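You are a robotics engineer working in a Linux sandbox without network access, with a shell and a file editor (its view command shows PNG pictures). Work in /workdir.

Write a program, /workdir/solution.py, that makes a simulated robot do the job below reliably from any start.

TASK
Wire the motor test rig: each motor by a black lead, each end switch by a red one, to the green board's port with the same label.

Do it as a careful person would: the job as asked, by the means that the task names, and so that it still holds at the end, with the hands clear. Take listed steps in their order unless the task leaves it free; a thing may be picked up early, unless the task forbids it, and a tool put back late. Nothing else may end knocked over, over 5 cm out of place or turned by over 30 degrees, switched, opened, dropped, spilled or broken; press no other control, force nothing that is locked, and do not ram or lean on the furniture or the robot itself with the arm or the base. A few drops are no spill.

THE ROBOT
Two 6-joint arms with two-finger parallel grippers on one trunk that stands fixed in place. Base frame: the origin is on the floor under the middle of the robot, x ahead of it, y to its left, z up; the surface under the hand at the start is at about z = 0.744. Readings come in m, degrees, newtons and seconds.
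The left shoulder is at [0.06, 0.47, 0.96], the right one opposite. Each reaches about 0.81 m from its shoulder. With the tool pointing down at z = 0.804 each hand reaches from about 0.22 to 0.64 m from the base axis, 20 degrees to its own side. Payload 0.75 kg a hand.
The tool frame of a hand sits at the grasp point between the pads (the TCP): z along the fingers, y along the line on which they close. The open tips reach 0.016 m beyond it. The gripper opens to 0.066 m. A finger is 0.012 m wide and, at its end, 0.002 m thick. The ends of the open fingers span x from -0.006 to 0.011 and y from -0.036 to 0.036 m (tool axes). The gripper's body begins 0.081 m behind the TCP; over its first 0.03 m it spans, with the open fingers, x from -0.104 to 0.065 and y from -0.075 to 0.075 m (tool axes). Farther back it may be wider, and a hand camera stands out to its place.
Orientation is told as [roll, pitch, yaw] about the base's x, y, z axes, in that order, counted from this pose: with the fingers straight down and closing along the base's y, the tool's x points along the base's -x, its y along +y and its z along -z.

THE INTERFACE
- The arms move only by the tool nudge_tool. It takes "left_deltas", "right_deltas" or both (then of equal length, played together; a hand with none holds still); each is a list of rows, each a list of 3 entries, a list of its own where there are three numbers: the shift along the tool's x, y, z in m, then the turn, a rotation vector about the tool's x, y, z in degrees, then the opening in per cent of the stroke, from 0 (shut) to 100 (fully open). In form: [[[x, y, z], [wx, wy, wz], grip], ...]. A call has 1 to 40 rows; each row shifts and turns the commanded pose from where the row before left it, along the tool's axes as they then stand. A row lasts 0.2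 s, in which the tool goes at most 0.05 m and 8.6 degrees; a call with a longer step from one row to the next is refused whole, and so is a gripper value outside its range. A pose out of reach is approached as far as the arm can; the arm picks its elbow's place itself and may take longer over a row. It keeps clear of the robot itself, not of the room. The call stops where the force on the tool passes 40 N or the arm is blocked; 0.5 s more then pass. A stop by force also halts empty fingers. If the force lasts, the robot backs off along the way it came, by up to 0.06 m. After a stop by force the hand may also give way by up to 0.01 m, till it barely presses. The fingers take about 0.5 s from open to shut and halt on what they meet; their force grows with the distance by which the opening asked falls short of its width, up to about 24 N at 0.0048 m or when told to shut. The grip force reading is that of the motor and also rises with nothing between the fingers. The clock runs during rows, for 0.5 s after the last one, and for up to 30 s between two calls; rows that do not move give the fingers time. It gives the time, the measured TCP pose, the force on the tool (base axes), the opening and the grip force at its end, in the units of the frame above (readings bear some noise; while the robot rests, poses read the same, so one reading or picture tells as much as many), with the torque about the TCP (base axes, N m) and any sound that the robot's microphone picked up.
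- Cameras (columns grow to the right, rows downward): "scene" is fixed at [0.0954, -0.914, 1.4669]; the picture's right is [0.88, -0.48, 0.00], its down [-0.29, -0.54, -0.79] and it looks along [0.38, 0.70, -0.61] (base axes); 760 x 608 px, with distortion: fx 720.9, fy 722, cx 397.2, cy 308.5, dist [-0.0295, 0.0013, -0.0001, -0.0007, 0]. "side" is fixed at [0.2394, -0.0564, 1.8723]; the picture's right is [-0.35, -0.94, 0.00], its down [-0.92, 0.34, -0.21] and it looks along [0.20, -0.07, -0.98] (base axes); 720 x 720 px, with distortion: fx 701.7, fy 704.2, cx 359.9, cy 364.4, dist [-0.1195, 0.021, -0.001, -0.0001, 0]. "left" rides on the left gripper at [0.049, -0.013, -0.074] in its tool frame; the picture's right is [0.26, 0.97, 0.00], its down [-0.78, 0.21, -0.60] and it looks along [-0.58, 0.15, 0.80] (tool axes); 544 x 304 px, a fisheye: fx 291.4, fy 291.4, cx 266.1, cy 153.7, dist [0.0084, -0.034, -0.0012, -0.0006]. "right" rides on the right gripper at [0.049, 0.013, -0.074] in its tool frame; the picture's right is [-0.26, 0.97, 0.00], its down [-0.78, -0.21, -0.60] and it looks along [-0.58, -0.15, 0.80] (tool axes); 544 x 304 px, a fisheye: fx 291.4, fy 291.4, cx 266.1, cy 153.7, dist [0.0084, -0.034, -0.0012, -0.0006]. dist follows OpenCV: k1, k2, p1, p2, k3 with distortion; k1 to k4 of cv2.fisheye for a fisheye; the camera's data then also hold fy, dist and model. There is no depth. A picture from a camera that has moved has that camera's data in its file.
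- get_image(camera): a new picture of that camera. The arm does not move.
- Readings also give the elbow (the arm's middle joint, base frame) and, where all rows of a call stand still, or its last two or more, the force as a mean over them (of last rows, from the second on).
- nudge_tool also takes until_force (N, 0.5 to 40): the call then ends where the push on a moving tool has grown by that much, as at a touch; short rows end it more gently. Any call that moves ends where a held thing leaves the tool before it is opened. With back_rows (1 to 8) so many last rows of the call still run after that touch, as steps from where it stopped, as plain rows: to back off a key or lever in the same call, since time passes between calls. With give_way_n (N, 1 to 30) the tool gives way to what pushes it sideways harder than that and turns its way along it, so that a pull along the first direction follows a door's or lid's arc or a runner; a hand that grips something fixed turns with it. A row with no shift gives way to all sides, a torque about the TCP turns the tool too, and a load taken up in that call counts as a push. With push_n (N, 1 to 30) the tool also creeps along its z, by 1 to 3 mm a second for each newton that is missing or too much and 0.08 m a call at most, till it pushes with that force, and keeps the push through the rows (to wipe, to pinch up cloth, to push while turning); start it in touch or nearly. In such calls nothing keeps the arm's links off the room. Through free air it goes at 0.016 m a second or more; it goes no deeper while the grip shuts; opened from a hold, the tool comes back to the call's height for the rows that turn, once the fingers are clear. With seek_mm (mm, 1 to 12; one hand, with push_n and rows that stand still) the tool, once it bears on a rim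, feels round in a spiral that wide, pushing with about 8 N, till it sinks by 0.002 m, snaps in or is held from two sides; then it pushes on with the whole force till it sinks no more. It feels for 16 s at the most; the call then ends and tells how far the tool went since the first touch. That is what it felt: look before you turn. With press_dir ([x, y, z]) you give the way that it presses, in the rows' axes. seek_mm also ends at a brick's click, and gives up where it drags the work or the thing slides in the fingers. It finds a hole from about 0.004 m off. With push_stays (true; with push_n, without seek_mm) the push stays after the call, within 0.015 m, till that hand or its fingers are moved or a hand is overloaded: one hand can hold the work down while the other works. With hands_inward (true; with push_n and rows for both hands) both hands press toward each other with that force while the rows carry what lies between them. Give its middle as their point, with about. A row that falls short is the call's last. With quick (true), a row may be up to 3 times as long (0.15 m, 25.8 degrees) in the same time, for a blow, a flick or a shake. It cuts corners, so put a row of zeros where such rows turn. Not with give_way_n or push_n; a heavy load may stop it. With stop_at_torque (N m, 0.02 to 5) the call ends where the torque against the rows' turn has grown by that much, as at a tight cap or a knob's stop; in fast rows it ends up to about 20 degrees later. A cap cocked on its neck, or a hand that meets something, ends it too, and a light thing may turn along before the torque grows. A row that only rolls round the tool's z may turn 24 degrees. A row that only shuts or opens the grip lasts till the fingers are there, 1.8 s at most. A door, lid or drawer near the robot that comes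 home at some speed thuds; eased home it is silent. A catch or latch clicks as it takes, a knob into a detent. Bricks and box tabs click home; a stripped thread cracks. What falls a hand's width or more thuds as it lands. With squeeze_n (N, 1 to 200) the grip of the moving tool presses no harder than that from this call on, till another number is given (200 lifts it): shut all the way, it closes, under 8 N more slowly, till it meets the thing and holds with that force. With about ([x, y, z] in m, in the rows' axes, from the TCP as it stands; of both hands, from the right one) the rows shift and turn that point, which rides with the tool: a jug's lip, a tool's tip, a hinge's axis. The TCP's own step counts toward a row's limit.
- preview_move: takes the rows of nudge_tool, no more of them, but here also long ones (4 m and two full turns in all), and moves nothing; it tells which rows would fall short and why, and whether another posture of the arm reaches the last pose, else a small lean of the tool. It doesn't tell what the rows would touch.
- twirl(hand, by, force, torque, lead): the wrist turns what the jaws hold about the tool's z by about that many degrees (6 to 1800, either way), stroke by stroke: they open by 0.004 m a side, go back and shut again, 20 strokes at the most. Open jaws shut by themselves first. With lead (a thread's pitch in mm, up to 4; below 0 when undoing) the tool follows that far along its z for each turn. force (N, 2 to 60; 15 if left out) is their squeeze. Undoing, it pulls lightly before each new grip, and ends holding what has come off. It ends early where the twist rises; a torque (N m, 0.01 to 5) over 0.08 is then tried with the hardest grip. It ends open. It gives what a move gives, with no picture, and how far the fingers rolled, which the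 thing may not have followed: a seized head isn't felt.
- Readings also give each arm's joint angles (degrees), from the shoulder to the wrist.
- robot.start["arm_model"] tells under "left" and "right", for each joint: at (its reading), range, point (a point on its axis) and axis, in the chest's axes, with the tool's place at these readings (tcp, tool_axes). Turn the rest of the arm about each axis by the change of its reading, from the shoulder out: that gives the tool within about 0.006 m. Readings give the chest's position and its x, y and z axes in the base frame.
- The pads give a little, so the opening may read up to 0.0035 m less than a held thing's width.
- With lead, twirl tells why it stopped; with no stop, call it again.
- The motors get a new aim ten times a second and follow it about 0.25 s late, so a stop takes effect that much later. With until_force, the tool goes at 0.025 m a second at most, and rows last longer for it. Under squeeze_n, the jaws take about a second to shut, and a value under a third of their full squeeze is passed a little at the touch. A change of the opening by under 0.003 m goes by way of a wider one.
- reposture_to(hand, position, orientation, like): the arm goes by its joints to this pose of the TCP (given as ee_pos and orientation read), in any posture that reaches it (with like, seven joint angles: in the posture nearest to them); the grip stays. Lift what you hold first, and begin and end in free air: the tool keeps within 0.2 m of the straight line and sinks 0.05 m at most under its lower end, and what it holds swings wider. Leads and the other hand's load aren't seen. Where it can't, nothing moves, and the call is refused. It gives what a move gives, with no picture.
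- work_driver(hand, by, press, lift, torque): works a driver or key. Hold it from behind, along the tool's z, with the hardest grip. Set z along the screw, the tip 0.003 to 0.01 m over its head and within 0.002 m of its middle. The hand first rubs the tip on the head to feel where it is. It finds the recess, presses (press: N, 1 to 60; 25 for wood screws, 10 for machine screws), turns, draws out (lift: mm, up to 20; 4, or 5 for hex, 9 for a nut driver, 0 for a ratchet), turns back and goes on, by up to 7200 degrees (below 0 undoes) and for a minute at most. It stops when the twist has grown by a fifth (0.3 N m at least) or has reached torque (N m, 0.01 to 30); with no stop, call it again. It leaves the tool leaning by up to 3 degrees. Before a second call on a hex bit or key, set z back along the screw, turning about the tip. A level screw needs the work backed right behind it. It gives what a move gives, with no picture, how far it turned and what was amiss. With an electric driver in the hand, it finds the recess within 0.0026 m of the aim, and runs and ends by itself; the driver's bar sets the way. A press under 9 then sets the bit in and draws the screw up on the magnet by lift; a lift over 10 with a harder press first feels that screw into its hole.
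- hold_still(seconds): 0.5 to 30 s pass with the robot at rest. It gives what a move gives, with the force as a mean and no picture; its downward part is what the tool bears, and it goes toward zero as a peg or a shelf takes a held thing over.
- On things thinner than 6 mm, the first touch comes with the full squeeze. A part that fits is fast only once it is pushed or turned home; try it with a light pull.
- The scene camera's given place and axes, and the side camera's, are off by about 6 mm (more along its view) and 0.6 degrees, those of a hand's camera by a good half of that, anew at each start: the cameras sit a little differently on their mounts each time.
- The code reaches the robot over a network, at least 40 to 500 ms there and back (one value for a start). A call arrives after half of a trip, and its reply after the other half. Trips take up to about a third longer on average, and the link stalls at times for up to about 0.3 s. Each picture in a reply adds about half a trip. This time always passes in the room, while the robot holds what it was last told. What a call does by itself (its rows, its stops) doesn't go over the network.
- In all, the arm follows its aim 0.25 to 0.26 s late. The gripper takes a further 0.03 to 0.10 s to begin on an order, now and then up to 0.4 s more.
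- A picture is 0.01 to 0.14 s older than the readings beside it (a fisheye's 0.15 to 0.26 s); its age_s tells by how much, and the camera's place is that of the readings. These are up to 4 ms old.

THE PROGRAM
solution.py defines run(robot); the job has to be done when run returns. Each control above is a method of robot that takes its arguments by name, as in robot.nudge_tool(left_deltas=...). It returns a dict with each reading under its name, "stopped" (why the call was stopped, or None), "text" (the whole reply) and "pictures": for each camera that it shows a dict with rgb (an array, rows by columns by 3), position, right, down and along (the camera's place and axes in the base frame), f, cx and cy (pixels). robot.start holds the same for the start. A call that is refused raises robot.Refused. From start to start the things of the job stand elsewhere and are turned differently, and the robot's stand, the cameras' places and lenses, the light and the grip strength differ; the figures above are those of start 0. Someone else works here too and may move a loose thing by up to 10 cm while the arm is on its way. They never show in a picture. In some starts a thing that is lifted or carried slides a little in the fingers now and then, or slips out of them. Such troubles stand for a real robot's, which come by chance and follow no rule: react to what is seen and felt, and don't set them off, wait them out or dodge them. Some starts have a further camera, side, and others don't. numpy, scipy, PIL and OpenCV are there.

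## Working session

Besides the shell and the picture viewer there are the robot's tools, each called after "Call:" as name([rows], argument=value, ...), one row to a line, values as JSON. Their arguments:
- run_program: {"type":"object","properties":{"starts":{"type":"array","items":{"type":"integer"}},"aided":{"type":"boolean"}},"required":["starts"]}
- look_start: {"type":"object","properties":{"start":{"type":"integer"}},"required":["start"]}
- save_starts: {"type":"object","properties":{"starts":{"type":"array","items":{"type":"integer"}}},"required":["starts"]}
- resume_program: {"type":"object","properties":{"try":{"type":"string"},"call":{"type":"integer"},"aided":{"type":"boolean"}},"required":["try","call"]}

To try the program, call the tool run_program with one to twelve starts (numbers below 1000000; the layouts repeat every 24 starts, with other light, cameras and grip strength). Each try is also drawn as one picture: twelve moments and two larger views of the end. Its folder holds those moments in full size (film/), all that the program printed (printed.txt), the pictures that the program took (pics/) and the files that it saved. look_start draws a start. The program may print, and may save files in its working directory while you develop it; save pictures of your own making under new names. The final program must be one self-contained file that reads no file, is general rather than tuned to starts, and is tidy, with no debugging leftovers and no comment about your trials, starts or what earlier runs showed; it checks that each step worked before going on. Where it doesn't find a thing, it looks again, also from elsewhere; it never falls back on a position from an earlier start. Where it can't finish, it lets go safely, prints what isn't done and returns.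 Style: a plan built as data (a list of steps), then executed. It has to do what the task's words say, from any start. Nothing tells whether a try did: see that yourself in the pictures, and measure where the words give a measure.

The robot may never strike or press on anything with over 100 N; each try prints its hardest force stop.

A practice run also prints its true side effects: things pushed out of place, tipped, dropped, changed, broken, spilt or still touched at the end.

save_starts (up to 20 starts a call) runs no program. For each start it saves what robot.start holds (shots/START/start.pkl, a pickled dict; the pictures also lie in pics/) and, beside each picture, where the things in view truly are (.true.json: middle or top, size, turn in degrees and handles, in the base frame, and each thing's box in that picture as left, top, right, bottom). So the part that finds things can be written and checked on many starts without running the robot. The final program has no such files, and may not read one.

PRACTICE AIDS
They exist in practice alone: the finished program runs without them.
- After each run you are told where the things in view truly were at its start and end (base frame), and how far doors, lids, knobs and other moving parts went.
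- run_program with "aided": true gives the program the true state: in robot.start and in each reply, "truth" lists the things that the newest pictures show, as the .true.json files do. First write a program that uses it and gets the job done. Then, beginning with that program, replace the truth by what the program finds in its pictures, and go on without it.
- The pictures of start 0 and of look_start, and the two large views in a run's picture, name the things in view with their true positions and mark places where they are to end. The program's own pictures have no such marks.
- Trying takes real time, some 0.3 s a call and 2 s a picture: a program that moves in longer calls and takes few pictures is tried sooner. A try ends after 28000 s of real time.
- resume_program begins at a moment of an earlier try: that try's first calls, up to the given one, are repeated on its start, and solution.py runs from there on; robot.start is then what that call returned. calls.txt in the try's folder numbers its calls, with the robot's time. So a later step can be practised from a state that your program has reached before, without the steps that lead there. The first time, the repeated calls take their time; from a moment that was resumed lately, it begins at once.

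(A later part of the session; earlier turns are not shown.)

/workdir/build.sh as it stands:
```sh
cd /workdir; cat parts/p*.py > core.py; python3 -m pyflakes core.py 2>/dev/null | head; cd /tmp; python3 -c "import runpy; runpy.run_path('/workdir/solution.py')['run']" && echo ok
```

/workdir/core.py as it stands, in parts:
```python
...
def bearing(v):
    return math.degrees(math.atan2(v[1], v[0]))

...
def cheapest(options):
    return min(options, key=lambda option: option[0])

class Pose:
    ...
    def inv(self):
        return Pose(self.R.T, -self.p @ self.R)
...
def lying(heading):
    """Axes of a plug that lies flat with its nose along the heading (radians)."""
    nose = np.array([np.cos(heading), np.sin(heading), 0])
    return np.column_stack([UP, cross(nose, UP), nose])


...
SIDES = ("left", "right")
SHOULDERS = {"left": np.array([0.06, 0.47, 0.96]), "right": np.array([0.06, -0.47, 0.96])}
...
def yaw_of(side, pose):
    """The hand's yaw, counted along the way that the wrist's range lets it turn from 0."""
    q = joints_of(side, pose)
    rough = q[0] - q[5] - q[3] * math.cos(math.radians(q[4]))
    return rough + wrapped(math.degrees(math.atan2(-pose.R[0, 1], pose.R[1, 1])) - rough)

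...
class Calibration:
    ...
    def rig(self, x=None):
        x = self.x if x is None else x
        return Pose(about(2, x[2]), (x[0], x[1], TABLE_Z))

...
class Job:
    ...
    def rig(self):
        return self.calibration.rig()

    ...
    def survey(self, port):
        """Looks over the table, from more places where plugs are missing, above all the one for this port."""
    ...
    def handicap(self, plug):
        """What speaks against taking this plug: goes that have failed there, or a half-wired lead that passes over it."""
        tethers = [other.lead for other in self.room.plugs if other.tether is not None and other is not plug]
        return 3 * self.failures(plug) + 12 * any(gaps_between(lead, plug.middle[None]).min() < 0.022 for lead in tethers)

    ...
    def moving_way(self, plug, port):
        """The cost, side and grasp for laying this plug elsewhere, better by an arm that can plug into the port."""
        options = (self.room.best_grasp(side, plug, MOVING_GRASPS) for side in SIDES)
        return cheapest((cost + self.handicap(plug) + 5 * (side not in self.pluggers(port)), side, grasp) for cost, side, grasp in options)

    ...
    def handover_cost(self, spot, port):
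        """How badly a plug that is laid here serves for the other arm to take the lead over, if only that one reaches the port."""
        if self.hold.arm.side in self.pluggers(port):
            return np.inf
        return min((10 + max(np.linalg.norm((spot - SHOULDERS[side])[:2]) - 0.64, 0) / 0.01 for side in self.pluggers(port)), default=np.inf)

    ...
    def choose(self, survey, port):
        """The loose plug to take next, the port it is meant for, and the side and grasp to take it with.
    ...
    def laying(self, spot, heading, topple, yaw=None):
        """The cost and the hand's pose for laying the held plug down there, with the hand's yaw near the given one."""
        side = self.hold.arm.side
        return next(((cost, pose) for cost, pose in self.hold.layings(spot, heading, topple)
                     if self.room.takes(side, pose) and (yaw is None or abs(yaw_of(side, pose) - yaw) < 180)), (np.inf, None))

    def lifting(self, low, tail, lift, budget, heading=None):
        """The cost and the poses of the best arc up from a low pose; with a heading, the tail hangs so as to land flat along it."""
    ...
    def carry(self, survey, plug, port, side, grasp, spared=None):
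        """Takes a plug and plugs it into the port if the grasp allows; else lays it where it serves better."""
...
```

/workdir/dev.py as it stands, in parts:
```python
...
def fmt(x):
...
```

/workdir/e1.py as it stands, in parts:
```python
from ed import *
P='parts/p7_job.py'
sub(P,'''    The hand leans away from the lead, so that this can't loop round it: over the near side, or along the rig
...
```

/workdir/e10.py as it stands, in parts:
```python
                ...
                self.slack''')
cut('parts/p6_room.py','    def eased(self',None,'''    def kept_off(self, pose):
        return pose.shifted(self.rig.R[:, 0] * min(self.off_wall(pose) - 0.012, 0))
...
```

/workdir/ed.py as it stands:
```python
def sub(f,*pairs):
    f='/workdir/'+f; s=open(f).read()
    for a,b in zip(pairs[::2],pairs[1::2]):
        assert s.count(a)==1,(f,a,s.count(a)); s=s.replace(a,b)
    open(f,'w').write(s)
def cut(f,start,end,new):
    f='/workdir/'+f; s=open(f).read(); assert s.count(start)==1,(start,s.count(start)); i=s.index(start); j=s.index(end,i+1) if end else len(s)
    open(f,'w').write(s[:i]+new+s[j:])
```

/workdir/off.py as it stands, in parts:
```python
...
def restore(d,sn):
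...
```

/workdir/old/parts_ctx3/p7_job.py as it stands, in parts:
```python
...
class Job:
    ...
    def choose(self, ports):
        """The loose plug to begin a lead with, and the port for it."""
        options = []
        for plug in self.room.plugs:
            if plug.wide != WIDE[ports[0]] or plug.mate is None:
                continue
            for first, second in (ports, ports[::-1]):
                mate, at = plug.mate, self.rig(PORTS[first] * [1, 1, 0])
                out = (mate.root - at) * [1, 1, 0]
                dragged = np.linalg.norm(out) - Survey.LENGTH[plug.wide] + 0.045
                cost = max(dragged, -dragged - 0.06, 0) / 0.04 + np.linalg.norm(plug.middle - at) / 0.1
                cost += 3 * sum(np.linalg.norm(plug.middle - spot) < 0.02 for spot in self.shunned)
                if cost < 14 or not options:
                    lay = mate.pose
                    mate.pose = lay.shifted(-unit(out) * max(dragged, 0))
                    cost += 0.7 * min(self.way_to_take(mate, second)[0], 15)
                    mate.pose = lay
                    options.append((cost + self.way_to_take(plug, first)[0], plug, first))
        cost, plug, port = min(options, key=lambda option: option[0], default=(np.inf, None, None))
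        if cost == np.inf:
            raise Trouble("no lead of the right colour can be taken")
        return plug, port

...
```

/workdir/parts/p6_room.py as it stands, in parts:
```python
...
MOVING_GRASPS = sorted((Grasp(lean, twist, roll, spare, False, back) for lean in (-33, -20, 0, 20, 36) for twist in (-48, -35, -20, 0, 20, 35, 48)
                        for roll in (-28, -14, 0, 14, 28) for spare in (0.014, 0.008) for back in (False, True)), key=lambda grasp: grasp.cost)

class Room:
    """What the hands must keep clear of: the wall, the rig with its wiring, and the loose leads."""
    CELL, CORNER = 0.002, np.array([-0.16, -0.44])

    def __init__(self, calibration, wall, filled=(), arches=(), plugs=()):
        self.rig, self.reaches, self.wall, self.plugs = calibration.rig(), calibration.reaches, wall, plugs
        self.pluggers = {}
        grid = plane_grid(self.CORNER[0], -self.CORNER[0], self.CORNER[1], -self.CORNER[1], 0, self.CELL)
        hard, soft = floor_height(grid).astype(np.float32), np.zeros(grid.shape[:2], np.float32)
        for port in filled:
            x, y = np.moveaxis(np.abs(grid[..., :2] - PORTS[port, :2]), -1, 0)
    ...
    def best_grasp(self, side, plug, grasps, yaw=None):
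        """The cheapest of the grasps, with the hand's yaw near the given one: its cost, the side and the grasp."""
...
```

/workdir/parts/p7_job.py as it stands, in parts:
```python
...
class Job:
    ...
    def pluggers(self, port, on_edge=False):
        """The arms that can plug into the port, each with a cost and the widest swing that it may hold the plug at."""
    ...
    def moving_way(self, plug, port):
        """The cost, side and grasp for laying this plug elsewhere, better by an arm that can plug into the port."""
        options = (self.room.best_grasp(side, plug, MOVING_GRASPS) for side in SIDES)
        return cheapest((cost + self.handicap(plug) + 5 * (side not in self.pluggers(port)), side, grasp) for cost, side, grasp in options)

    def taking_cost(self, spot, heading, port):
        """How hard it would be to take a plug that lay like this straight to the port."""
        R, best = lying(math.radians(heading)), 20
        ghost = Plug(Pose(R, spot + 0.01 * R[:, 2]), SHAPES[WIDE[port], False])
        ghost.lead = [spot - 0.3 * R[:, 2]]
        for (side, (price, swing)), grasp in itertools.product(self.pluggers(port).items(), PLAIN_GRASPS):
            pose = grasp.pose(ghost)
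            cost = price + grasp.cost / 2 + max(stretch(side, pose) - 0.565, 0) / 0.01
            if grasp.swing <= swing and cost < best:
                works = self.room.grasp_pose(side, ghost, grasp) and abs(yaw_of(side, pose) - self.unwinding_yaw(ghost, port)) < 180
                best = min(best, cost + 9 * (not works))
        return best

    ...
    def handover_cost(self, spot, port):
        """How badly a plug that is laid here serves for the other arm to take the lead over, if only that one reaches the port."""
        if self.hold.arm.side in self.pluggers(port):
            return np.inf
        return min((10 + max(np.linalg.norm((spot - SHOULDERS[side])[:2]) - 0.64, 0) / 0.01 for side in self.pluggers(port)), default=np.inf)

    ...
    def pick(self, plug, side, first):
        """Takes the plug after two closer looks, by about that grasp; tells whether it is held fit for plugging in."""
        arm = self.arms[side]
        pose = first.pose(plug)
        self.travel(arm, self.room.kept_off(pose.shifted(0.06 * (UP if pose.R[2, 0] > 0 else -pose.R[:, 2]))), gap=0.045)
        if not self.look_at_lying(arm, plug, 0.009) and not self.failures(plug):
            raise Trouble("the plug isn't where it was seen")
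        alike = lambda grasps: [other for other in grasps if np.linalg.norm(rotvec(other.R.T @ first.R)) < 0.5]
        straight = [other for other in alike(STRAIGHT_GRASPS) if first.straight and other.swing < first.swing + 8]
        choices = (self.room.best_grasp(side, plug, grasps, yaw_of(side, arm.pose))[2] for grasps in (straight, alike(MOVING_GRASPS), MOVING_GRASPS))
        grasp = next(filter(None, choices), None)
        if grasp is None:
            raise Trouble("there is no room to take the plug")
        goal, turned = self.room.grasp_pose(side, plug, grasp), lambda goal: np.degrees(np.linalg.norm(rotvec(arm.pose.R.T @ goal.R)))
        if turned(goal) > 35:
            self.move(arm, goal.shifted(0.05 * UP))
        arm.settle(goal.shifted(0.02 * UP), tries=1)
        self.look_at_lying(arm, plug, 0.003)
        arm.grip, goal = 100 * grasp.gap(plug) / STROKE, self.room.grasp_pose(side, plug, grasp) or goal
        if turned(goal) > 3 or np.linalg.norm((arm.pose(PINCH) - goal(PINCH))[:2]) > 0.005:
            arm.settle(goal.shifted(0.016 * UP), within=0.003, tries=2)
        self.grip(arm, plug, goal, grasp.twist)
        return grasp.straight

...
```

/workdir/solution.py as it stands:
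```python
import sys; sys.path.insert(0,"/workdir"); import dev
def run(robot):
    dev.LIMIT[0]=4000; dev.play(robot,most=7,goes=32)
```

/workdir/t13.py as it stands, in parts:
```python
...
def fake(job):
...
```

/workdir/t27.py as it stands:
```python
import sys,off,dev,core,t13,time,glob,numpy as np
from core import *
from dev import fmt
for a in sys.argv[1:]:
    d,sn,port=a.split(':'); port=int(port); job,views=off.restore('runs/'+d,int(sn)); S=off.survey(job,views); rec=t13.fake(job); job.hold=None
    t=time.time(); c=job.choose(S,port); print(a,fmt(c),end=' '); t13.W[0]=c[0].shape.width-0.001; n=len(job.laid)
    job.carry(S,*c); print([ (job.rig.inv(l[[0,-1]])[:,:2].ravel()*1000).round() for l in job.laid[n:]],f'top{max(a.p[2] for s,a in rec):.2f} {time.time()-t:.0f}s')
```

View /workdir/v/a.png

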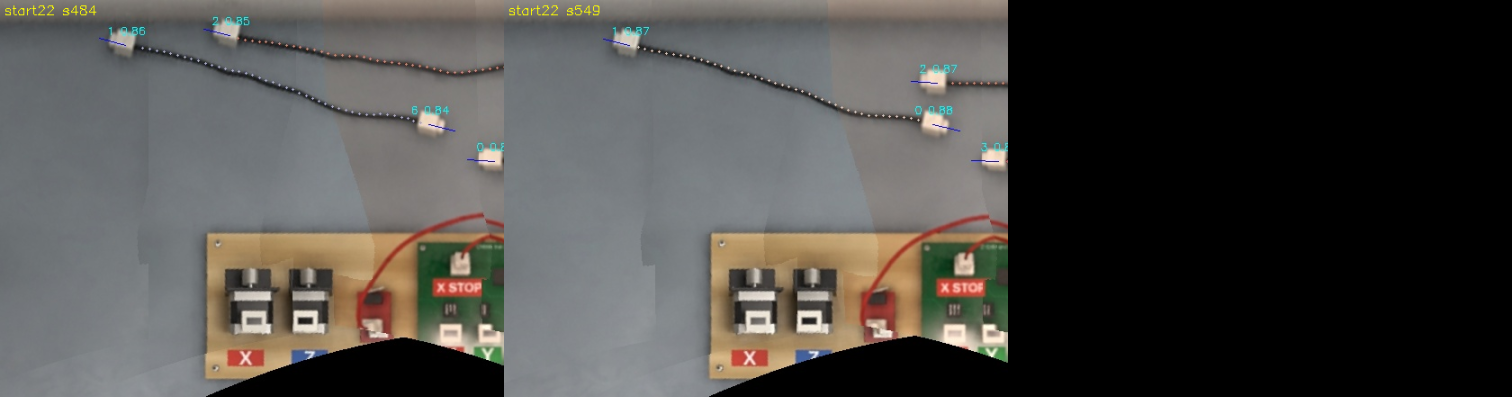

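```bash
cd /workdir; python3 - <<'EOF'
from ed import *
sub('parts/p7_job.py','self.handicap(plug) + 5 * (side not in','self.handicap(plug) + 8 * (side not in')
EOF
sh build.sh
cat > t28.py <<'EOF'
import sys,off,dev,core,t13,time,numpy as np
from core import *
from dev import fmt
d,sn,port=sys.argv[1].split(':'); port=int(port); job,views=off.restore('runs/'+d,int(sn)); S=off.survey(job,views); rec=t13.fake(job); job.hold=None
c=job.choose(S,port); t13.W[0]=c[0].shape.width-0.001; print(fmt(c))
L=Job.lanes
def lanes(self,*a):
    r=L(self,*a); print(len(r),a[-1],'first',[f'{x[0]:.1f}' for x in r[:3]])
    k=0
    for i,(cost,tail,spot,lift) in enumerate(r):
        h=self.handover_cost(spot,port)
        if (h<15 and np.linalg.norm(spot-SHOULDERS['right'])<0.76 and tail[1]<spot[1]) and k<12:
            e,goal=self.laying(spot,bearing(spot-tail),1)
            if goal: k+=1; print(i,f'{cost:.1f} h{h:.1f}',self.rig.inv(tail)[:2]*1000,self.rig.inv(spot)[:2]*1000,lift,e,self.lifting(goal,tail,lift,20,bearing(spot-tail))[0])
    return r
Job.lanes=lanes
job.carry(S,*c); print([ (job.rig.inv(l[[0,-1]])[:,:2].ravel()*1000).round() for l in job.laid[-1:]])
EOF
(python3 t28.py 030_start22:484:7 > o1.txt 2>&1 & python3 t28.py 030_start22:549:7 > o2.txt 2>&1; wait); cat o1.txt o2.txt
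```

```text
ok
(B[290.1 421.    5.7]h75,7,left,Gm57t-48c3.2,None)
2713 True first ['0.1', '0.1', '0.2']
[array([198., 138., 201., 508.])]
(B[ 224.4 -270.2    6. ]h-97,7,right,Gm90t0c0.0,None)
2715 True first ['4.0', '4.1', '4.1']
[array([ 249.,   96.,  223., -268.])]
```

```bash
cd /workdir; python3 - <<'EOF'
from ed import *
f='parts/p7_job.py'
cut(f,'''        options = (self.room.best_grasp(side, plug, MOVING_GRASPS) for side in SIDES)''','''
    def taking_cost''','''        options = []
        for side in SIDES:
            for price, grasps in [(0, MOVING_GRASPS)] if side in self.pluggers(port) else [(6, REACHING_GRASPS), (9, MOVING_GRASPS)]:
                cost, _, grasp = self.room.best_grasp(side, plug, grasps)
                options.append((cost + price + self.handicap(plug), side, grasp))
        return cheapest(options)
''')
sub(f,'''        choices = (self.room.best_grasp(side, plug, grasps, yaw_of(side, arm.pose))[2] for grasps in (straight, alike(MOVING_GRASPS), MOVING_GRASPS))
''','''        moving = [other for other in alike(MOVING_GRASPS) if other.R[2, 2] > first.R[2, 2] - 0.25]
        choices = (self.room.best_grasp(side, plug, grasps, yaw_of(side, arm.pose))[2] for grasps in (straight, moving, MOVING_GRASPS))
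''')
sub('parts/p6_room.py','''

class Room:''','''REACHING_GRASPS = [grasp for grasp in MOVING_GRASPS if grasp.R[2, 2] > 0.3]  # the fingers lean towards the tip, and so carry it farther


class Room:''')
EOF
sh build.sh; sed -n 50,56p parts/p6_room.py
(python3 t28.py 030_start22:582:7 > o1.txt 2>&1 & python3 t28.py 030_start22:549:7 > o2.txt 2>&1; wait); cat o1.txt o2.txt
```

```text
ok
                        for roll in (-28, -14, 0, 14, 28) for spare in (0.014, 0.008) for back in (False, True)), key=lambda grasp: grasp.cost)
REACHING_GRASPS = [grasp for grasp in MOVING_GRASPS if grasp.R[2, 2] > 0.3]  # the fingers lean towards the tip, and so carry it farther


class Room:
    """What the hands must keep clear of: the wall, the rig with its wiring, and the loose leads."""
    CELL, CORNER = 0.002, np.array([-0.16, -0.44])
(B[ 128.7 -337.2    6. ]h-94,7,right,Gm70t0c0.5,None)
2716 True first ['2.1', '2.1', '2.1']
844 15.4 h14.0 [ 135. -240.] [179.  129.4] 1.0 0.75 0.0
1049 17.7 h12.3 [ 179. -240.] [157.  131.3] 1.0 0.75 0.0
1120 19.1 h11.3 [ 267. -210.] [157.  145.4] 1.0 1.45 1.5
1267 21.4 h13.9 [ 157. -240.] [179.  131.3] 1.0 0.7 0.0
1297 21.9 h11.9 [ 245. -240.] [135.  115.4] 1.0 0.75 1.0
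1319 22.3 h14.7 [ 267. -270.] [135.   77.8] 1.0 0.0 5.125
1320 22.3 h10.9 [ 245. -210.] [157.  151.4] 1.0 1.45 1.0
1332 22.6 h13.8 [ 135. -210.] [201.  156.1] 1.0 1.45 0.0
1347 23.0 h11.8 [ 179. -210.] [179. 162.] 1.0 1.45 0.0
1383 23.5 h14.2 [ 245. -270.] [135.   85.4] 1.0 0.0 1.5
1500 25.2 h13.8 [ 179. -240.] [179. 132.] 1.0 0.7 0.0
1552 26.0 h14.6 [ 201. -270.] [157.   99.4] 1.0 0.75 0.5
[array([ 161.,   11.,  135., -358.])]
(B[ 224.4 -270.2    6. ]h-97,7,right,Gm70t0c0.5,None)
2715 True first ['4.0', '4.1', '4.1']
543 11.8 h11.3 [ 267. -210.] [157.  145.4] 1.0 1.45 1.5
856 14.9 h10.9 [ 245. -210.] [157.  151.4] 1.0 1.45 1.0
1159 18.4 h11.9 [ 245. -240.] [135.  115.4] 1.0 0.75 1.0
1169 18.6 h12.9 [ 135. -270.] [135. 102.] 1.0 1.45 0.0
1215 19.2 h13.7 [ 223. -270.] [135.   91.4] 1.0 0.0 1.0
1327 20.9 h14.6 [ 267. -240.] [179.  121.4] 1.0 1.45 1.0
1333 21.0 h14.2 [ 245. -270.] [135.   85.4] 1.0 0.0 1.5
1403 22.0 h14.5 [ 135. -270.] [157.  101.3] 1.0 0.0 0.0
1442 22.5 h14.7 [ 267. -270.] [135.   77.8] 1.0 0.0 5.125
1483 23.2 h14.8 [ 223. -270.] [157.   96.1] 1.0 0.75 1.0
1495 23.3 h14.3 [ 245. -240.] [179.  126.1] 1.0 1.45 1.0
1517 23.8 h12.3 [ 179. -240.] [157.  131.3] 1.0 0.75 0.0
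[array([ 249.,   96.,  223., -268.])]
```

```bash
cd /workdir; python3 - <<'EOF'
from ed import *
f='parts/p7_job.py'
sub(f,'return min((10 + max(np.linalg.norm((spot','return min((4 + max(np.linalg.norm((spot')
EOF
sh build.sh
(python3 t27.py 030_start22:582:7 030_start22:484:7 030_start22:048:5 > o1.txt 2>&1 & python3 t27.py 030_start22:549:7 030_start22:717:7 030_start22:087:5 > o2.txt 2>&1; wait); cat o1.txt o2.txt; python3 t13.py 2>&1 | tail -12
```

```text
ok
030_start22:582:7 (B[ 128.7 -337.2    6. ]h-94,7,right,Gm70t0c0.5,None) [array([ 161.,   11.,  135., -358.])] top1.00 33s
030_start22:484:7 (B[290.1 421.    5.7]h75,7,left,Gm57t-48c3.2,None) [array([198., 138., 201., 508.])] top1.06 6s
030_start22:048:5 (r[129.5  66.8   5.6]h-88,5,right,Gs88t0c2.7,None) [] top0.99 1s
030_start22:549:7 (B[ 224.4 -270.2    6. ]h-97,7,right,Gm70t0c0.5,None) [array([ 249.,   96.,  223., -268.])] top1.01 27s
030_start22:717:7 (B[ 235.2 -194.4    5.8]h88,7,right,Gm70t0c0.5,None) [array([ 267., -210.,  158.,  143.])] top1.17 16s
030_start22:087:5 (B[ 249.3 -145.4    6.1]h85,9,right,Gm57t-20c1.8,r[ 103.4 -486.8    5.4]h111) [array([ 223., -360.,  223.,   10.])] top1.17 6s
```

```bash
cd /workdir; python3 - <<'EOF'
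from ed import *
f='parts/p7_job.py'
sub(f,'R, best = lying(math.radians(heading)), 20','R, best = lying(math.radians(heading)), 28')
EOF
sh build.sh
(python3 t27.py 030_start22:582:7  > o1.txt 2>&1 & python3 t27.py 030_start22:549:7 > o2.txt 2>&1; wait); cat o1.txt o2.txt
```

```text
ok
030_start22:582:7 (B[ 128.7 -337.2    6. ]h-94,7,right,Gm70t0c0.5,None) [array([ 157., -240.,  179.,  129.])] top1.18 29s
030_start22:549:7 (B[ 224.4 -270.2    6. ]h-97,7,right,Gm70t0c0.5,None) [array([ 223., -270.,  135.,   89.])] top1.18 32s
```

```bash
cd /workdir; mkdir -p old/parts_ctx13a; cp parts/*.py old/parts_ctx13a/; sh build.sh
```

```text
ok
```

Call:
run_program(starts=[44,46,40,25,29,30,31,32,35,36,38,42], aided=true)

```text
start 44: the program ran to its end; ended at 1608 s after 873 calls; force stops 0; side effects: none; picture: runs/031_start44/film.png
truly, at the start (base frame, m): motor lead middle [0.416, 0.329, 0.743]; motor plug middle [0.417, 0.507, 0.745], turned -1.0 degrees; motor plug middle [0.414, 0.15, 0.748], turned -1.0 degrees; motor lead middle [0.596, -0.14, 0.743]; motor plug middle [0.591, 0.038, 0.745], turned 2.0 degrees; motor plug middle [0.601, -0.319, 0.745], turned 2.0 degrees; motor lead middle [0.573, 0.281, 0.743]; motor plug middle [0.533, 0.455, 0.745], turned 13.0 degrees; motor plug middle [0.612, 0.107, 0.745], turned 13.0 degrees; motor lead middle [0.549, -0.22, 0.743]; motor plug middle [0.541, -0.041, 0.745], turned 2.0 degrees; motor plug middle [0.556, -0.398, 0.745], turned 2.0 degrees; switch lead middle [0.422, 0.167, 0.743]; switch plug middle [0.426, 0.331, 0.745], turned -1.0 degrees; switch plug middle [0.418, 0.004, 0.745], turned -1.0 degrees; switch lead middle [0.453, -0.242, 0.743]
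truly, at the end (base frame, m): motor lead middle [0.326, 0.191, 0.859]; motor plug middle [0.296, 0.08, 0.774], turned 91.0 degrees; motor plug middle [0.306, 0.305, 0.809], turned -90.0 degrees; motor lead middle [0.318, -0.152, 0.863]; motor plug middle [0.295, -0.04, 0.774], turned 92.0 degrees; motor plug middle [0.306, -0.265, 0.808], turned -89.0 degrees; motor lead middle [0.337, 0.117, 0.845]; motor plug middle [0.306, 0.235, 0.809], turned 90.0 degrees; motor plug middle [0.296, 0.0, 0.774], turned -90.0 degrees; motor lead middle [0.321, -0.076, 0.858]; motor plug middle [0.295, 0.04, 0.774], turned 91.0 degrees; motor plug middle [0.306, -0.195, 0.809], turned -89.0 degrees; switch lead middle [0.358, 0.08, 0.831]; switch plug middle [0.3, 0.162, 0.772], turned 89.0 degrees; switch plug middle [0.366, -0.03, 0.774], turned -90.0 degrees; switch lead middle [0.355, -0.039, 0.833]
filled 12 t=1607 real=2892 cpu=251

start 46: the program ran to its end; ended at 2538 s after 1275 calls; force stops 0; side effects: none; picture: runs/031_start46/film.png
truly, at the start (base frame, m): motor lead middle [0.649, 0.003, 0.743]; motor plug middle [0.676, 0.179, 0.745], turned -14.0 degrees; motor plug middle [0.642, -0.175, 0.745], turned 0.0 degrees; motor lead middle [0.552, -0.362, 0.743]; motor plug middle [0.567, -0.184, 0.745], turned -5.0 degrees; motor plug middle [0.537, -0.54, 0.745], turned -5.0 degrees; motor lead middle [0.62, 0.123, 0.743]; motor plug middle [0.665, 0.296, 0.745], turned -14.0 degrees; motor plug middle [0.575, -0.05, 0.745], turned -15.0 degrees; motor lead middle [0.48, -0.336, 0.744]; motor plug middle [0.508, -0.16, 0.745], turned -10.0 degrees; motor plug middle [0.452, -0.513, 0.745], turned -7.0 degrees; switch lead middle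 [0.501, 0.097, 0.743]; switch plug middle [0.498, 0.26, 0.745], turned 1.0 degrees; switch plug middle [0.504, -0.067, 0.745], turned 1.0 degrees; switch lead middle [0.481, -0.399, 0.743]
truly, at the end (base frame, m): motor lead middle [0.384, 0.042, 0.853]; motor plug middle [0.356, 0.155, 0.809], turned 90.0 degrees; motor plug middle [0.346, -0.07, 0.774], turned -90.0 degrees; motor lead middle [0.374, -0.301, 0.86]; motor plug middle [0.345, -0.19, 0.774], turned 89.0 degrees; motor plug middle [0.357, -0.415, 0.809], turned -90.0 degrees; motor lead middle [0.389, -0.032, 0.842]; motor plug middle [0.356, 0.085, 0.809], turned 89.0 degrees; motor plug middle [0.346, -0.15, 0.775], turned -90.0 degrees; motor lead middle [0.376, -0.228, 0.857]; motor plug middle [0.345, -0.11, 0.775], turned 90.0 degrees; motor plug middle [0.356, -0.345, 0.809], turned -90.0 degrees; switch lead middle [0.417, -0.069, 0.818]; switch plug middle [0.35, 0.012, 0.772], turned 90.0 degrees; switch plug middle [0.417, -0.18, 0.775], turned -90.0 degrees; switch lead middle [0.416, -0.179, 0.811]
filled 12 t=2538 real=3961 cpu=421

start 40: the program ran to its end; ended at 1888 s after 970 calls; force stops 0; side effects: none; picture: runs/031_start40/film.png
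truly, at the start (base frame, m): motor lead middle [0.603, -0.054, 0.743]; motor plug middle [0.609, 0.124, 0.745], turned -2.0 degrees; motor plug middle [0.596, -0.233, 0.745], turned -2.0 degrees; motor lead middle [0.433, -0.51, 0.743]; motor plug middle [0.46, -0.333, 0.745], turned -5.0 degrees; motor plug middle [0.394, -0.684, 0.745], turned -14.0 degrees; motor lead middle [0.53, -0.036, 0.743]; motor plug middle [0.569, 0.138, 0.745], turned -13.0 degrees; motor plug middle [0.49, -0.21, 0.745], turned -13.0 degrees; motor lead middle [0.513, -0.463, 0.743]; motor plug middle [0.481, -0.287, 0.745], turned 11.0 degrees; motor plug middle [0.544, -0.639, 0.745], turned 10.0 degrees; switch lead middle [0.485, 0.011, 0.743]; switch plug middle [0.448, 0.17, 0.745], turned 13.0 degrees; switch plug middle [0.524, -0.148, 0.746], turned 14.0 degrees; switch lead middle [0.447, -0.319, 0.743]
truly, at the end (base frame, m): motor lead middle [0.317, -0.059, 0.863]; motor plug middle [0.306, 0.055, 0.809], turned 90.0 degrees; motor plug middle [0.295, -0.17, 0.774], turned -89.0 degrees; motor lead middle [0.316, -0.401, 0.864]; motor plug middle [0.295, -0.29, 0.774], turned 90.0 degrees; motor plug middle [0.307, -0.515, 0.809], turned -90.0 degrees; motor lead middle [0.338, -0.134, 0.841]; motor plug middle [0.306, -0.015, 0.809], turned 89.0 degrees; motor plug middle [0.295, -0.25, 0.774], turned -89.0 degrees; motor lead middle [0.314, -0.326, 0.861]; motor plug middle [0.295, -0.21, 0.774], turned 91.0 degrees; motor plug middle [0.306, -0.445, 0.809], turned -89.0 degrees; switch lead middle [0.363, -0.17, 0.827]; switch plug middle [0.3, -0.088, 0.772], turned 90.0 degrees; switch plug middle [0.366, -0.28, 0.774], turned -89.0 degrees; switch lead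 middle [0.36, -0.289, 0.829]
filled 12 t=1887 real=3103 cpu=303

start 25: the program ran to its end; ended at 2311 s after 1012 calls; force stops 0; side effects: none; picture: runs/031_start25/film.png
truly, at the start (base frame, m): motor lead middle [0.512, -0.136, 0.744]; motor plug middle [0.538, 0.04, 0.745], turned -3.0 degrees; motor plug middle [0.469, -0.309, 0.745], turned -18.0 degrees; motor lead middle [0.561, -0.432, 0.743]; motor plug middle [0.596, -0.261, 0.745], turned -23.0 degrees; motor plug middle [0.564, -0.61, 0.745], turned 6.0 degrees; motor lead middle [0.595, -0.001, 0.743]; motor plug middle [0.66, 0.166, 0.745], turned -22.0 degrees; motor plug middle [0.534, -0.169, 0.745], turned -19.0 degrees; motor lead middle [0.615, -0.495, 0.743]; motor plug middle [0.637, -0.317, 0.745], turned -7.0 degrees; motor plug middle [0.594, -0.672, 0.745], turned -7.0 degrees; switch lead middle [0.532, -0.096, 0.743]; switch plug middle [0.58, 0.057, 0.745], turned -10.0 degrees; switch plug middle [0.47, -0.247, 0.745], turned -18.0 degrees; switch lead middle [0.586, -0.339, 0.743]
truly, at the end (base frame, m): motor lead middle [0.365, -0.063, 0.864]; motor plug middle [0.345, -0.17, 0.775], turned 90.0 degrees; motor plug middle [0.356, 0.055, 0.809], turned -90.0 degrees; motor lead middle [0.371, -0.325, 0.857]; motor plug middle [0.345, -0.21, 0.774], turned 91.0 degrees; motor plug middle [0.356, -0.445, 0.809], turned -90.0 degrees; motor lead middle [0.383, -0.134, 0.847]; motor plug middle [0.356, -0.015, 0.809], turned 89.0 degrees; motor plug middle [0.345, -0.25, 0.774], turned -89.0 degrees; motor lead middle [0.373, -0.401, 0.859]; motor plug middle [0.345, -0.29, 0.774], turned 91.0 degrees; motor plug middle [0.356, -0.515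, 0.808], turned -90.0 degrees; switch lead middle [0.41, -0.17, 0.828]; switch plug middle [0.35, -0.088, 0.773], turned 90.0 degrees; switch plug middle [0.416, -0.28, 0.774], turned -90.0 degrees; switch lead middle [0.408, -0.29, 0.828]
filled 12 t=2310 real=3447 cpu=325

start 29: the program ran to its end; ended at 1511 s after 800 calls; force stops 0; side effects: none; picture: runs/031_start29/film.png
truly, at the start (base frame, m): motor lead middle [0.538, -0.05, 0.743]; motor plug middle [0.558, 0.128, 0.745], turned -6.0 degrees; motor plug middle [0.519, -0.227, 0.745], turned -6.0 degrees; motor lead middle [0.519, -0.334, 0.743]; motor plug middle [0.465, -0.164, 0.745], turned 16.0 degrees; motor plug middle [0.572, -0.504, 0.745], turned 18.0 degrees; motor lead middle [0.566, 0.046, 0.743]; motor plug middle [0.565, 0.225, 0.745], turned 0.0 degrees; motor plug middle [0.567, -0.132, 0.745], turned 0.0 degrees; motor lead middle [0.598, -0.421, 0.743]; motor plug middle [0.61, -0.243, 0.745], turned -4.0 degrees; motor plug middle [0.585, -0.599, 0.745], turned -4.0 degrees; switch lead middle [0.525, 0.015, 0.743]; switch plug middle [0.521, 0.179, 0.745], turned 1.0 degrees; switch plug middle [0.527, -0.148, 0.748], turned -4.0 degrees; switch lead middle [0.495, -0.399, 0.744]
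truly, at the end (base frame, m): motor lead middle [0.386, -0.134, 0.848]; motor plug middle [0.357, -0.016, 0.809], turned 90.0 degrees; motor plug middle [0.345, -0.25, 0.774], turned -89.0 degrees; motor lead middle [0.368, -0.325, 0.86]; motor plug middle [0.345, -0.21, 0.774], turned 91.0 degrees; motor plug middle [0.357, -0.445, 0.809], turned -89.0 degrees; motor lead middle [0.366, -0.059, 0.863]; motor plug middle [0.356, 0.055, 0.808], turned 89.0 degrees; motor plug middle [0.345, -0.17, 0.774], turned -89.0 degrees; motor lead middle [0.37, -0.401, 0.862]; motor plug middle [0.345, -0.29, 0.774], turned 91.0 degrees; motor plug middle [0.356, -0.515, 0.809], turned -89.0 degrees; switch lead middle [0.415, -0.169, 0.822]; switch plug middle [0.35, -0.088, 0.772], turned 91.0 degrees; switch plug middle [0.416, -0.28, 0.774], turned -89.0 degrees; switch lead middle [0.412, -0.29, 0.828]
filled 12 t=1510 real=2579 cpu=231

start 30: the program ran to its end; ended at 1809 s after 994 calls; force stops 0; side effects: none; picture: runs/031_start30/film.png
truly, at the start (base frame, m): motor lead middle [0.563, -0.06, 0.743]; motor plug middle [0.53, 0.116, 0.745], turned 12.0 degrees; motor plug middle [0.6, -0.234, 0.745], turned 12.0 degrees; motor lead middle [0.442, -0.398, 0.743]; motor plug middle [0.425, -0.221, 0.745], turned 4.0 degrees; motor plug middle [0.465, -0.575, 0.745], turned 8.0 degrees; motor lead middle [0.59, 0.069, 0.743]; motor plug middle [0.583, 0.247, 0.745], turned -1.0 degrees; motor plug middle [0.629, -0.102, 0.745], turned 24.0 degrees; motor lead middle [0.558, -0.339, 0.743]; motor plug middle [0.559, -0.16, 0.745], turned 4.0 degrees; motor plug middle [0.543, -0.517, 0.745], turned -6.0 degrees; switch lead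 middle [0.426, 0.013, 0.743]; switch plug middle [0.429, 0.177, 0.745], turned -1.0 degrees; switch plug middle [0.423, -0.15, 0.745], turned -1.0 degrees; switch lead middle [0.417, -0.468, 0.746]
truly, at the end (base frame, m): motor lead middle [0.337, -0.084, 0.845]; motor plug middle [0.306, 0.035, 0.809], turned 89.0 degrees; motor plug middle [0.295, -0.2, 0.774], turned -90.0 degrees; motor lead middle [0.318, -0.346, 0.861]; motor plug middle [0.295, -0.24, 0.774], turned 90.0 degrees; motor plug middle [0.306, -0.465, 0.809], turned -89.0 degrees; motor lead middle [0.317, -0.008, 0.862]; motor plug middle [0.306, 0.105, 0.809], turned 89.0 degrees; motor plug middle [0.295, -0.12, 0.774], turned -89.0 degrees; motor lead middle [0.322, -0.279, 0.859]; motor plug middle [0.295, -0.161, 0.775], turned 91.0 degrees; motor plug middle [0.306, -0.395, 0.809], turned -91.0 degrees; switch lead middle [0.359, -0.12, 0.83]; switch plug middle [0.3, -0.038, 0.773], turned 92.0 degrees; switch plug middle [0.366, -0.23, 0.774], turned -89.0 degrees; switch lead middle [0.356, -0.24, 0.831]
filled 12 t=1809 real=3101 cpu=252

start 31: the program ran to its end; ended at 2520 s after 1416 calls; force stops 0; side effects: none; picture: runs/031_start31/film.png
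truly, at the start (base frame, m): motor lead middle [0.49, 0.191, 0.743]; motor plug middle [0.499, 0.369, 0.745], turned -3.0 degrees; motor plug middle [0.48, 0.013, 0.745], turned -3.0 degrees; motor lead middle [0.494, -0.306, 0.743]; motor plug middle [0.515, -0.128, 0.745], turned -7.0 degrees; motor plug middle [0.472, -0.483, 0.745], turned -7.0 degrees; motor lead middle [0.567, 0.015, 0.743]; motor plug middle [0.546, 0.193, 0.745], turned 7.0 degrees; motor plug middle [0.59, -0.162, 0.745], turned 6.0 degrees; motor lead middle [0.562, -0.179, 0.744]; motor plug middle [0.594, -0.004, 0.746], turned -13.0 degrees; motor plug middle [0.537, -0.356, 0.745], turned -8.0 degrees; switch lead middle [0.452, 0.174, 0.743]; switch plug middle [0.455, 0.338, 0.745], turned -1.0 degrees; switch plug middle [0.449, 0.011, 0.745], turned -1.0 degrees; switch lead middle [0.42, -0.172, 0.743]
truly, at the end (base frame, m): motor lead middle [0.488, 0.232, 0.745]; motor plug middle [0.475, 0.407, 0.747], turned 11.0 degrees; motor plug middle [0.515, 0.056, 0.745], turned 12.0 degrees; motor lead middle [0.494, -0.306, 0.743]; motor plug middle [0.515, -0.128, 0.745], turned -7.0 degrees; motor plug middle [0.472, -0.483, 0.745], turned -7.0 degrees; motor lead middle [0.341, 0.013, 0.837]; motor plug middle [0.306, 0.135, 0.809], turned 90.0 degrees; motor plug middle [0.296, -0.1, 0.775], turned -90.0 degrees; motor lead middle [0.32, -0.176, 0.859]; motor plug middle [0.295, -0.06, 0.774], turned 91.0 degrees; motor plug middle [0.307, -0.295, 0.809], turned -90.0 degrees; switch lead middle [0.361, -0.019, 0.827]; switch plug middle [0.3, 0.062, 0.773], turned 88.0 degrees; switch plug middle [0.366, -0.13, 0.774], turned -90.0 degrees; switch lead middle [0.369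, -0.139, 0.817]
^^^^^^^^^^^^^^^^^^^^^^^^^^^^^^^^^^^^^^^^^^^^^^^^^^^^^^^^^^^^^^
  File "/workdir/dev.py", line 119, in g
    if ST['troubles']>=ST.get('most',99): raise RuntimeError('too many troubles')
                                          ^^^^^^^^^^^^^^^^^^^^^^^^^^^^^^^^^^^^^^^
RuntimeError: too many troubles

filled 8 t=2520 real=3946 cpu=292

start 32: the program ran to its end; ended at 1562 s after 834 calls; force stops 0; side effects: none; picture: runs/031_start32/film.png
truly, at the start (base frame, m): motor lead middle [0.547, 0.192, 0.743]; motor plug middle [0.497, 0.363, 0.745], turned 15.0 degrees; motor plug middle [0.593, 0.02, 0.745], turned 15.0 degrees; motor lead middle [0.493, -0.219, 0.743]; motor plug middle [0.478, -0.041, 0.745], turned 5.0 degrees; motor plug middle [0.508, -0.397, 0.745], turned 5.0 degrees; motor lead middle [0.515, 0.179, 0.744]; motor plug middle [0.623, 0.316, 0.745], turned -52.0 degrees; motor plug middle [0.477, 0.015, 0.745], turned 6.0 degrees; motor lead middle [0.532, -0.172, 0.743]; motor plug middle [0.519, 0.006, 0.745], turned 4.0 degrees; motor plug middle [0.545, -0.35, 0.745], turned 4.0 degrees; switch lead middle [0.42, 0.211, 0.743]; switch plug middle [0.41, 0.374, 0.745], turned 3.0 degrees; switch plug middle [0.43, 0.048, 0.745], turned 3.0 degrees; switch lead middle [0.427, -0.224, 0.743]
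truly, at the end (base frame, m): motor lead middle [0.321, 0.19, 0.861]; motor plug middle [0.306, 0.305, 0.808], turned 89.0 degrees; motor plug middle [0.295, 0.08, 0.774], turned -91.0 degrees; motor lead middle [0.322, -0.15, 0.862]; motor plug middle [0.295, -0.04, 0.774], turned 91.0 degrees; motor plug middle [0.307, -0.265, 0.809], turned -90.0 degrees; motor lead middle [0.337, 0.116, 0.843]; motor plug middle [0.306, 0.235, 0.809], turned 89.0 degrees; motor plug middle [0.296, 0.0, 0.775], turned -91.0 degrees; motor lead middle [0.321, -0.076, 0.86]; motor plug middle [0.296, 0.04, 0.774], turned 91.0 degrees; motor plug middle [0.306, -0.194, 0.809], turned -89.0 degrees; switch lead middle [0.361, 0.081, 0.828]; switch plug middle [0.3, 0.162, 0.772], turned 90.0 degrees; switch plug middle [0.366, -0.03, 0.776], turned -90.0 degrees; switch lead middle [0.359, -0.04, 0.831]
filled 12 t=1561 real=2703 cpu=214

start 35: the program ran to its end; ended at 1590 s after 927 calls; force stops 0; side effects: none; picture: runs/031_start35/film.png
truly, at the start (base frame, m): motor lead middle [0.508, 0.282, 0.743]; motor plug middle [0.527, 0.46, 0.745], turned -6.0 degrees; motor plug middle [0.49, 0.105, 0.745], turned -6.0 degrees; motor lead middle [0.482, -0.254, 0.743]; motor plug middle [0.522, -0.08, 0.745], turned -13.0 degrees; motor plug middle [0.441, -0.428, 0.745], turned -13.0 degrees; motor lead middle [0.55, 0.218, 0.743]; motor plug middle [0.595, 0.391, 0.745], turned -15.0 degrees; motor plug middle [0.505, 0.046, 0.745], turned -15.0 degrees; motor lead middle [0.594, -0.108, 0.743]; motor plug middle [0.571, 0.069, 0.745], turned 8.0 degrees; motor plug middle [0.619, -0.285, 0.745], turned 8.0 degrees; switch lead middle [0.433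, 0.184, 0.743]; switch plug middle [0.438, 0.348, 0.745], turned -2.0 degrees; switch plug middle [0.427, 0.021, 0.745], turned -2.0 degrees; switch lead middle [0.441, -0.18, 0.743]
truly, at the end (base frame, m): motor lead middle [0.335, 0.116, 0.847]; motor plug middle [0.306, 0.235, 0.809], turned 90.0 degrees; motor plug middle [0.296, 0.0, 0.775], turned -90.0 degrees; motor lead middle [0.32, -0.078, 0.859]; motor plug middle [0.295, 0.04, 0.774], turned 91.0 degrees; motor plug middle [0.306, -0.195, 0.809], turned -90.0 degrees; motor lead middle [0.321, 0.19, 0.861]; motor plug middle [0.306, 0.305, 0.809], turned 90.0 degrees; motor plug middle [0.295, 0.08, 0.774], turned -90.0 degrees; motor lead middle [0.322, -0.15, 0.861]; motor plug middle [0.295, -0.04, 0.775], turned 90.0 degrees; motor plug middle [0.306, -0.265, 0.809], turned -90.0 degrees; switch lead middle [0.36, 0.08, 0.83]; switch plug middle [0.3, 0.162, 0.773], turned 89.0 degrees; switch plug middle [0.366, -0.03, 0.774], turned -90.0 degrees; switch lead middle [0.356, -0.039, 0.832]
filled 12 t=1590 real=2795 cpu=223

start 36: the program ran to its end; ended at 1837 s after 895 calls; force stops 0; side effects: none; picture: runs/031_start36/film.png
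truly, at the start (base frame, m): motor lead middle [0.521, 0.022, 0.743]; motor plug middle [0.496, 0.199, 0.745], turned 8.0 degrees; motor plug middle [0.546, -0.154, 0.745], turned 8.0 degrees; motor lead middle [0.514, -0.415, 0.743]; motor plug middle [0.557, -0.243, 0.745], turned -18.0 degrees; motor plug middle [0.497, -0.592, 0.745], turned 3.0 degrees; motor lead middle [0.622, -0.029, 0.743]; motor plug middle [0.579, 0.144, 0.745], turned 14.0 degrees; motor plug middle [0.665, -0.202, 0.745], turned 14.0 degrees; motor lead middle [0.563, -0.471, 0.743]; motor plug middle [0.574, -0.293, 0.745], turned -3.0 degrees; motor plug middle [0.553, -0.649, 0.745], turned -3.0 degrees; switch lead middle [0.479, -0.108, 0.743]; switch plug middle [0.483, 0.056, 0.745], turned -1.0 degrees; switch plug middle [0.475, -0.271, 0.745], turned -2.0 degrees; switch lead middle [0.469, -0.355, 0.746]
truly, at the end (base frame, m): motor lead middle [0.389, -0.136, 0.839]; motor plug middle [0.356, -0.015, 0.809], turned 89.0 degrees; motor plug middle [0.345, -0.25, 0.774], turned -90.0 degrees; motor lead middle [0.368, -0.326, 0.859]; motor plug middle [0.345, -0.21, 0.774], turned 91.0 degrees; motor plug middle [0.356, -0.445, 0.809], turned -89.0 degrees; motor lead middle [0.369, -0.059, 0.862]; motor plug middle [0.356, 0.055, 0.809], turned 89.0 degrees; motor plug middle [0.345, -0.17, 0.774], turned -89.0 degrees; motor lead middle [0.37, -0.401, 0.862]; motor plug middle [0.345, -0.29, 0.774], turned 91.0 degrees; motor plug middle [0.357, -0.515, 0.809], turned -89.0 degrees; switch lead middle [0.415, -0.17, 0.823]; switch plug middle [0.35, -0.088, 0.773], turned 90.0 degrees; switch plug middle [0.416, -0.28, 0.774], turned -90.0 degrees; switch lead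 middle [0.415, -0.289, 0.826]
filled 12 t=1836 real=2982 cpu=264

start 38: the program ran to its end; ended at 2225 s after 1042 calls; force stops 0; side effects: none; picture: runs/031_start38/film.png
truly, at the start (base frame, m): motor lead middle [0.52, 0.126, 0.743]; motor plug middle [0.518, 0.304, 0.745], turned 2.0 degrees; motor plug middle [0.513, -0.051, 0.745], turned -1.0 degrees; motor lead middle [0.5, -0.345, 0.743]; motor plug middle [0.521, -0.168, 0.745], turned -7.0 degrees; motor plug middle [0.479, -0.523, 0.745], turned -7.0 degrees; motor lead middle [0.482, 0.163, 0.745]; motor plug middle [0.421, 0.331, 0.745], turned 16.0 degrees; motor plug middle [0.557, 0.001, 0.746], turned 27.0 degrees; motor lead middle [0.577, -0.339, 0.743]; motor plug middle [0.614, -0.164, 0.745], turned -12.0 degrees; motor plug middle [0.54, -0.513, 0.745], turned -12.0 degrees; switch lead middle [0.462, 0.182, 0.743]; switch plug middle [0.474, 0.345, 0.745], turned -4.0 degrees; switch plug middle [0.45, 0.019, 0.745], turned -4.0 degrees; switch lead middle [0.435, -0.242, 0.743]
truly, at the end (base frame, m): motor lead middle [0.335, 0.017, 0.846]; motor plug middle [0.306, 0.135, 0.809], turned 89.0 degrees; motor plug middle [0.295, -0.1, 0.774], turned -90.0 degrees; motor lead middle [0.322, -0.179, 0.858]; motor plug middle [0.295, -0.061, 0.775], turned 90.0 degrees; motor plug middle [0.306, -0.295, 0.808], turned -90.0 degrees; motor lead middle [0.323, 0.09, 0.861]; motor plug middle [0.306, 0.205, 0.809], turned 90.0 degrees; motor plug middle [0.296, -0.02, 0.775], turned -91.0 degrees; motor lead middle [0.322, -0.251, 0.861]; motor plug middle [0.295, -0.14, 0.774], turned 90.0 degrees; motor plug middle [0.306, -0.365, 0.809], turned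 -90.0 degrees; switch lead middle [0.362, -0.019, 0.828]; switch plug middle [0.3, 0.062, 0.773], turned 90.0 degrees; switch plug middle [0.366, -0.13, 0.774], turned -90.0 degrees; switch lead middle [0.358, -0.139, 0.831]
filled 12 t=2224 real=3503 cpu=258

start 42: the program ran to its end; ended at 1603 s after 870 calls; force stops 0; side effects: none; picture: runs/031_start42/film.png
truly, at the start (base frame, m): motor lead middle [0.477, -0.082, 0.743]; motor plug middle [0.48, 0.096, 0.745], turned -1.0 degrees; motor plug middle [0.474, -0.26, 0.745], turned -1.0 degrees; motor lead middle [0.492, -0.346, 0.743]; motor plug middle [0.529, -0.172, 0.745], turned -15.0 degrees; motor plug middle [0.463, -0.523, 0.745], turned -9.0 degrees; motor lead middle [0.587, 0.113, 0.743]; motor plug middle [0.572, 0.291, 0.745], turned 5.0 degrees; motor plug middle [0.602, -0.065, 0.745], turned 5.0 degrees; motor lead middle [0.586, -0.298, 0.743]; motor plug middle [0.64, -0.128, 0.745], turned -17.0 degrees; motor plug middle [0.533, -0.469, 0.745], turned -17.0 degrees; switch lead middle [0.521, -0.016, 0.743]; switch plug middle [0.528, 0.146, 0.745], turned 6.0 degrees; switch plug middle [0.501, -0.177, 0.745], turned -3.0 degrees; switch lead middle [0.49, -0.444, 0.743]
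truly, at the end (base frame, m): motor lead middle [0.383, -0.084, 0.849]; motor plug middle [0.356, 0.035, 0.809], turned 90.0 degrees; motor plug middle [0.345, -0.2, 0.774], turned -90.0 degrees; motor lead middle [0.371, -0.35, 0.862]; motor plug middle [0.345, -0.24, 0.774], turned 92.0 degrees; motor plug middle [0.356, -0.465, 0.809], turned -89.0 degrees; motor lead middle [0.372, -0.009, 0.86]; motor plug middle [0.356, 0.105, 0.809], turned 89.0 degrees; motor plug middle [0.345, -0.12, 0.774], turned -89.0 degrees; motor lead middle [0.37, -0.276, 0.858]; motor plug middle [0.345, -0.16, 0.774], turned 91.0 degrees; motor plug middle [0.356, -0.395, 0.809], turned -90.0 degrees; switch lead middle [0.416, -0.118, 0.821]; switch plug middle [0.35, -0.038, 0.773], turned 91.0 degrees; switch plug middle [0.416, -0.23, 0.775], turned -90.0 degrees; switch lead middle [0.409, -0.241, 0.83]
filled 12 t=1602 real=2816 cpu=254
```

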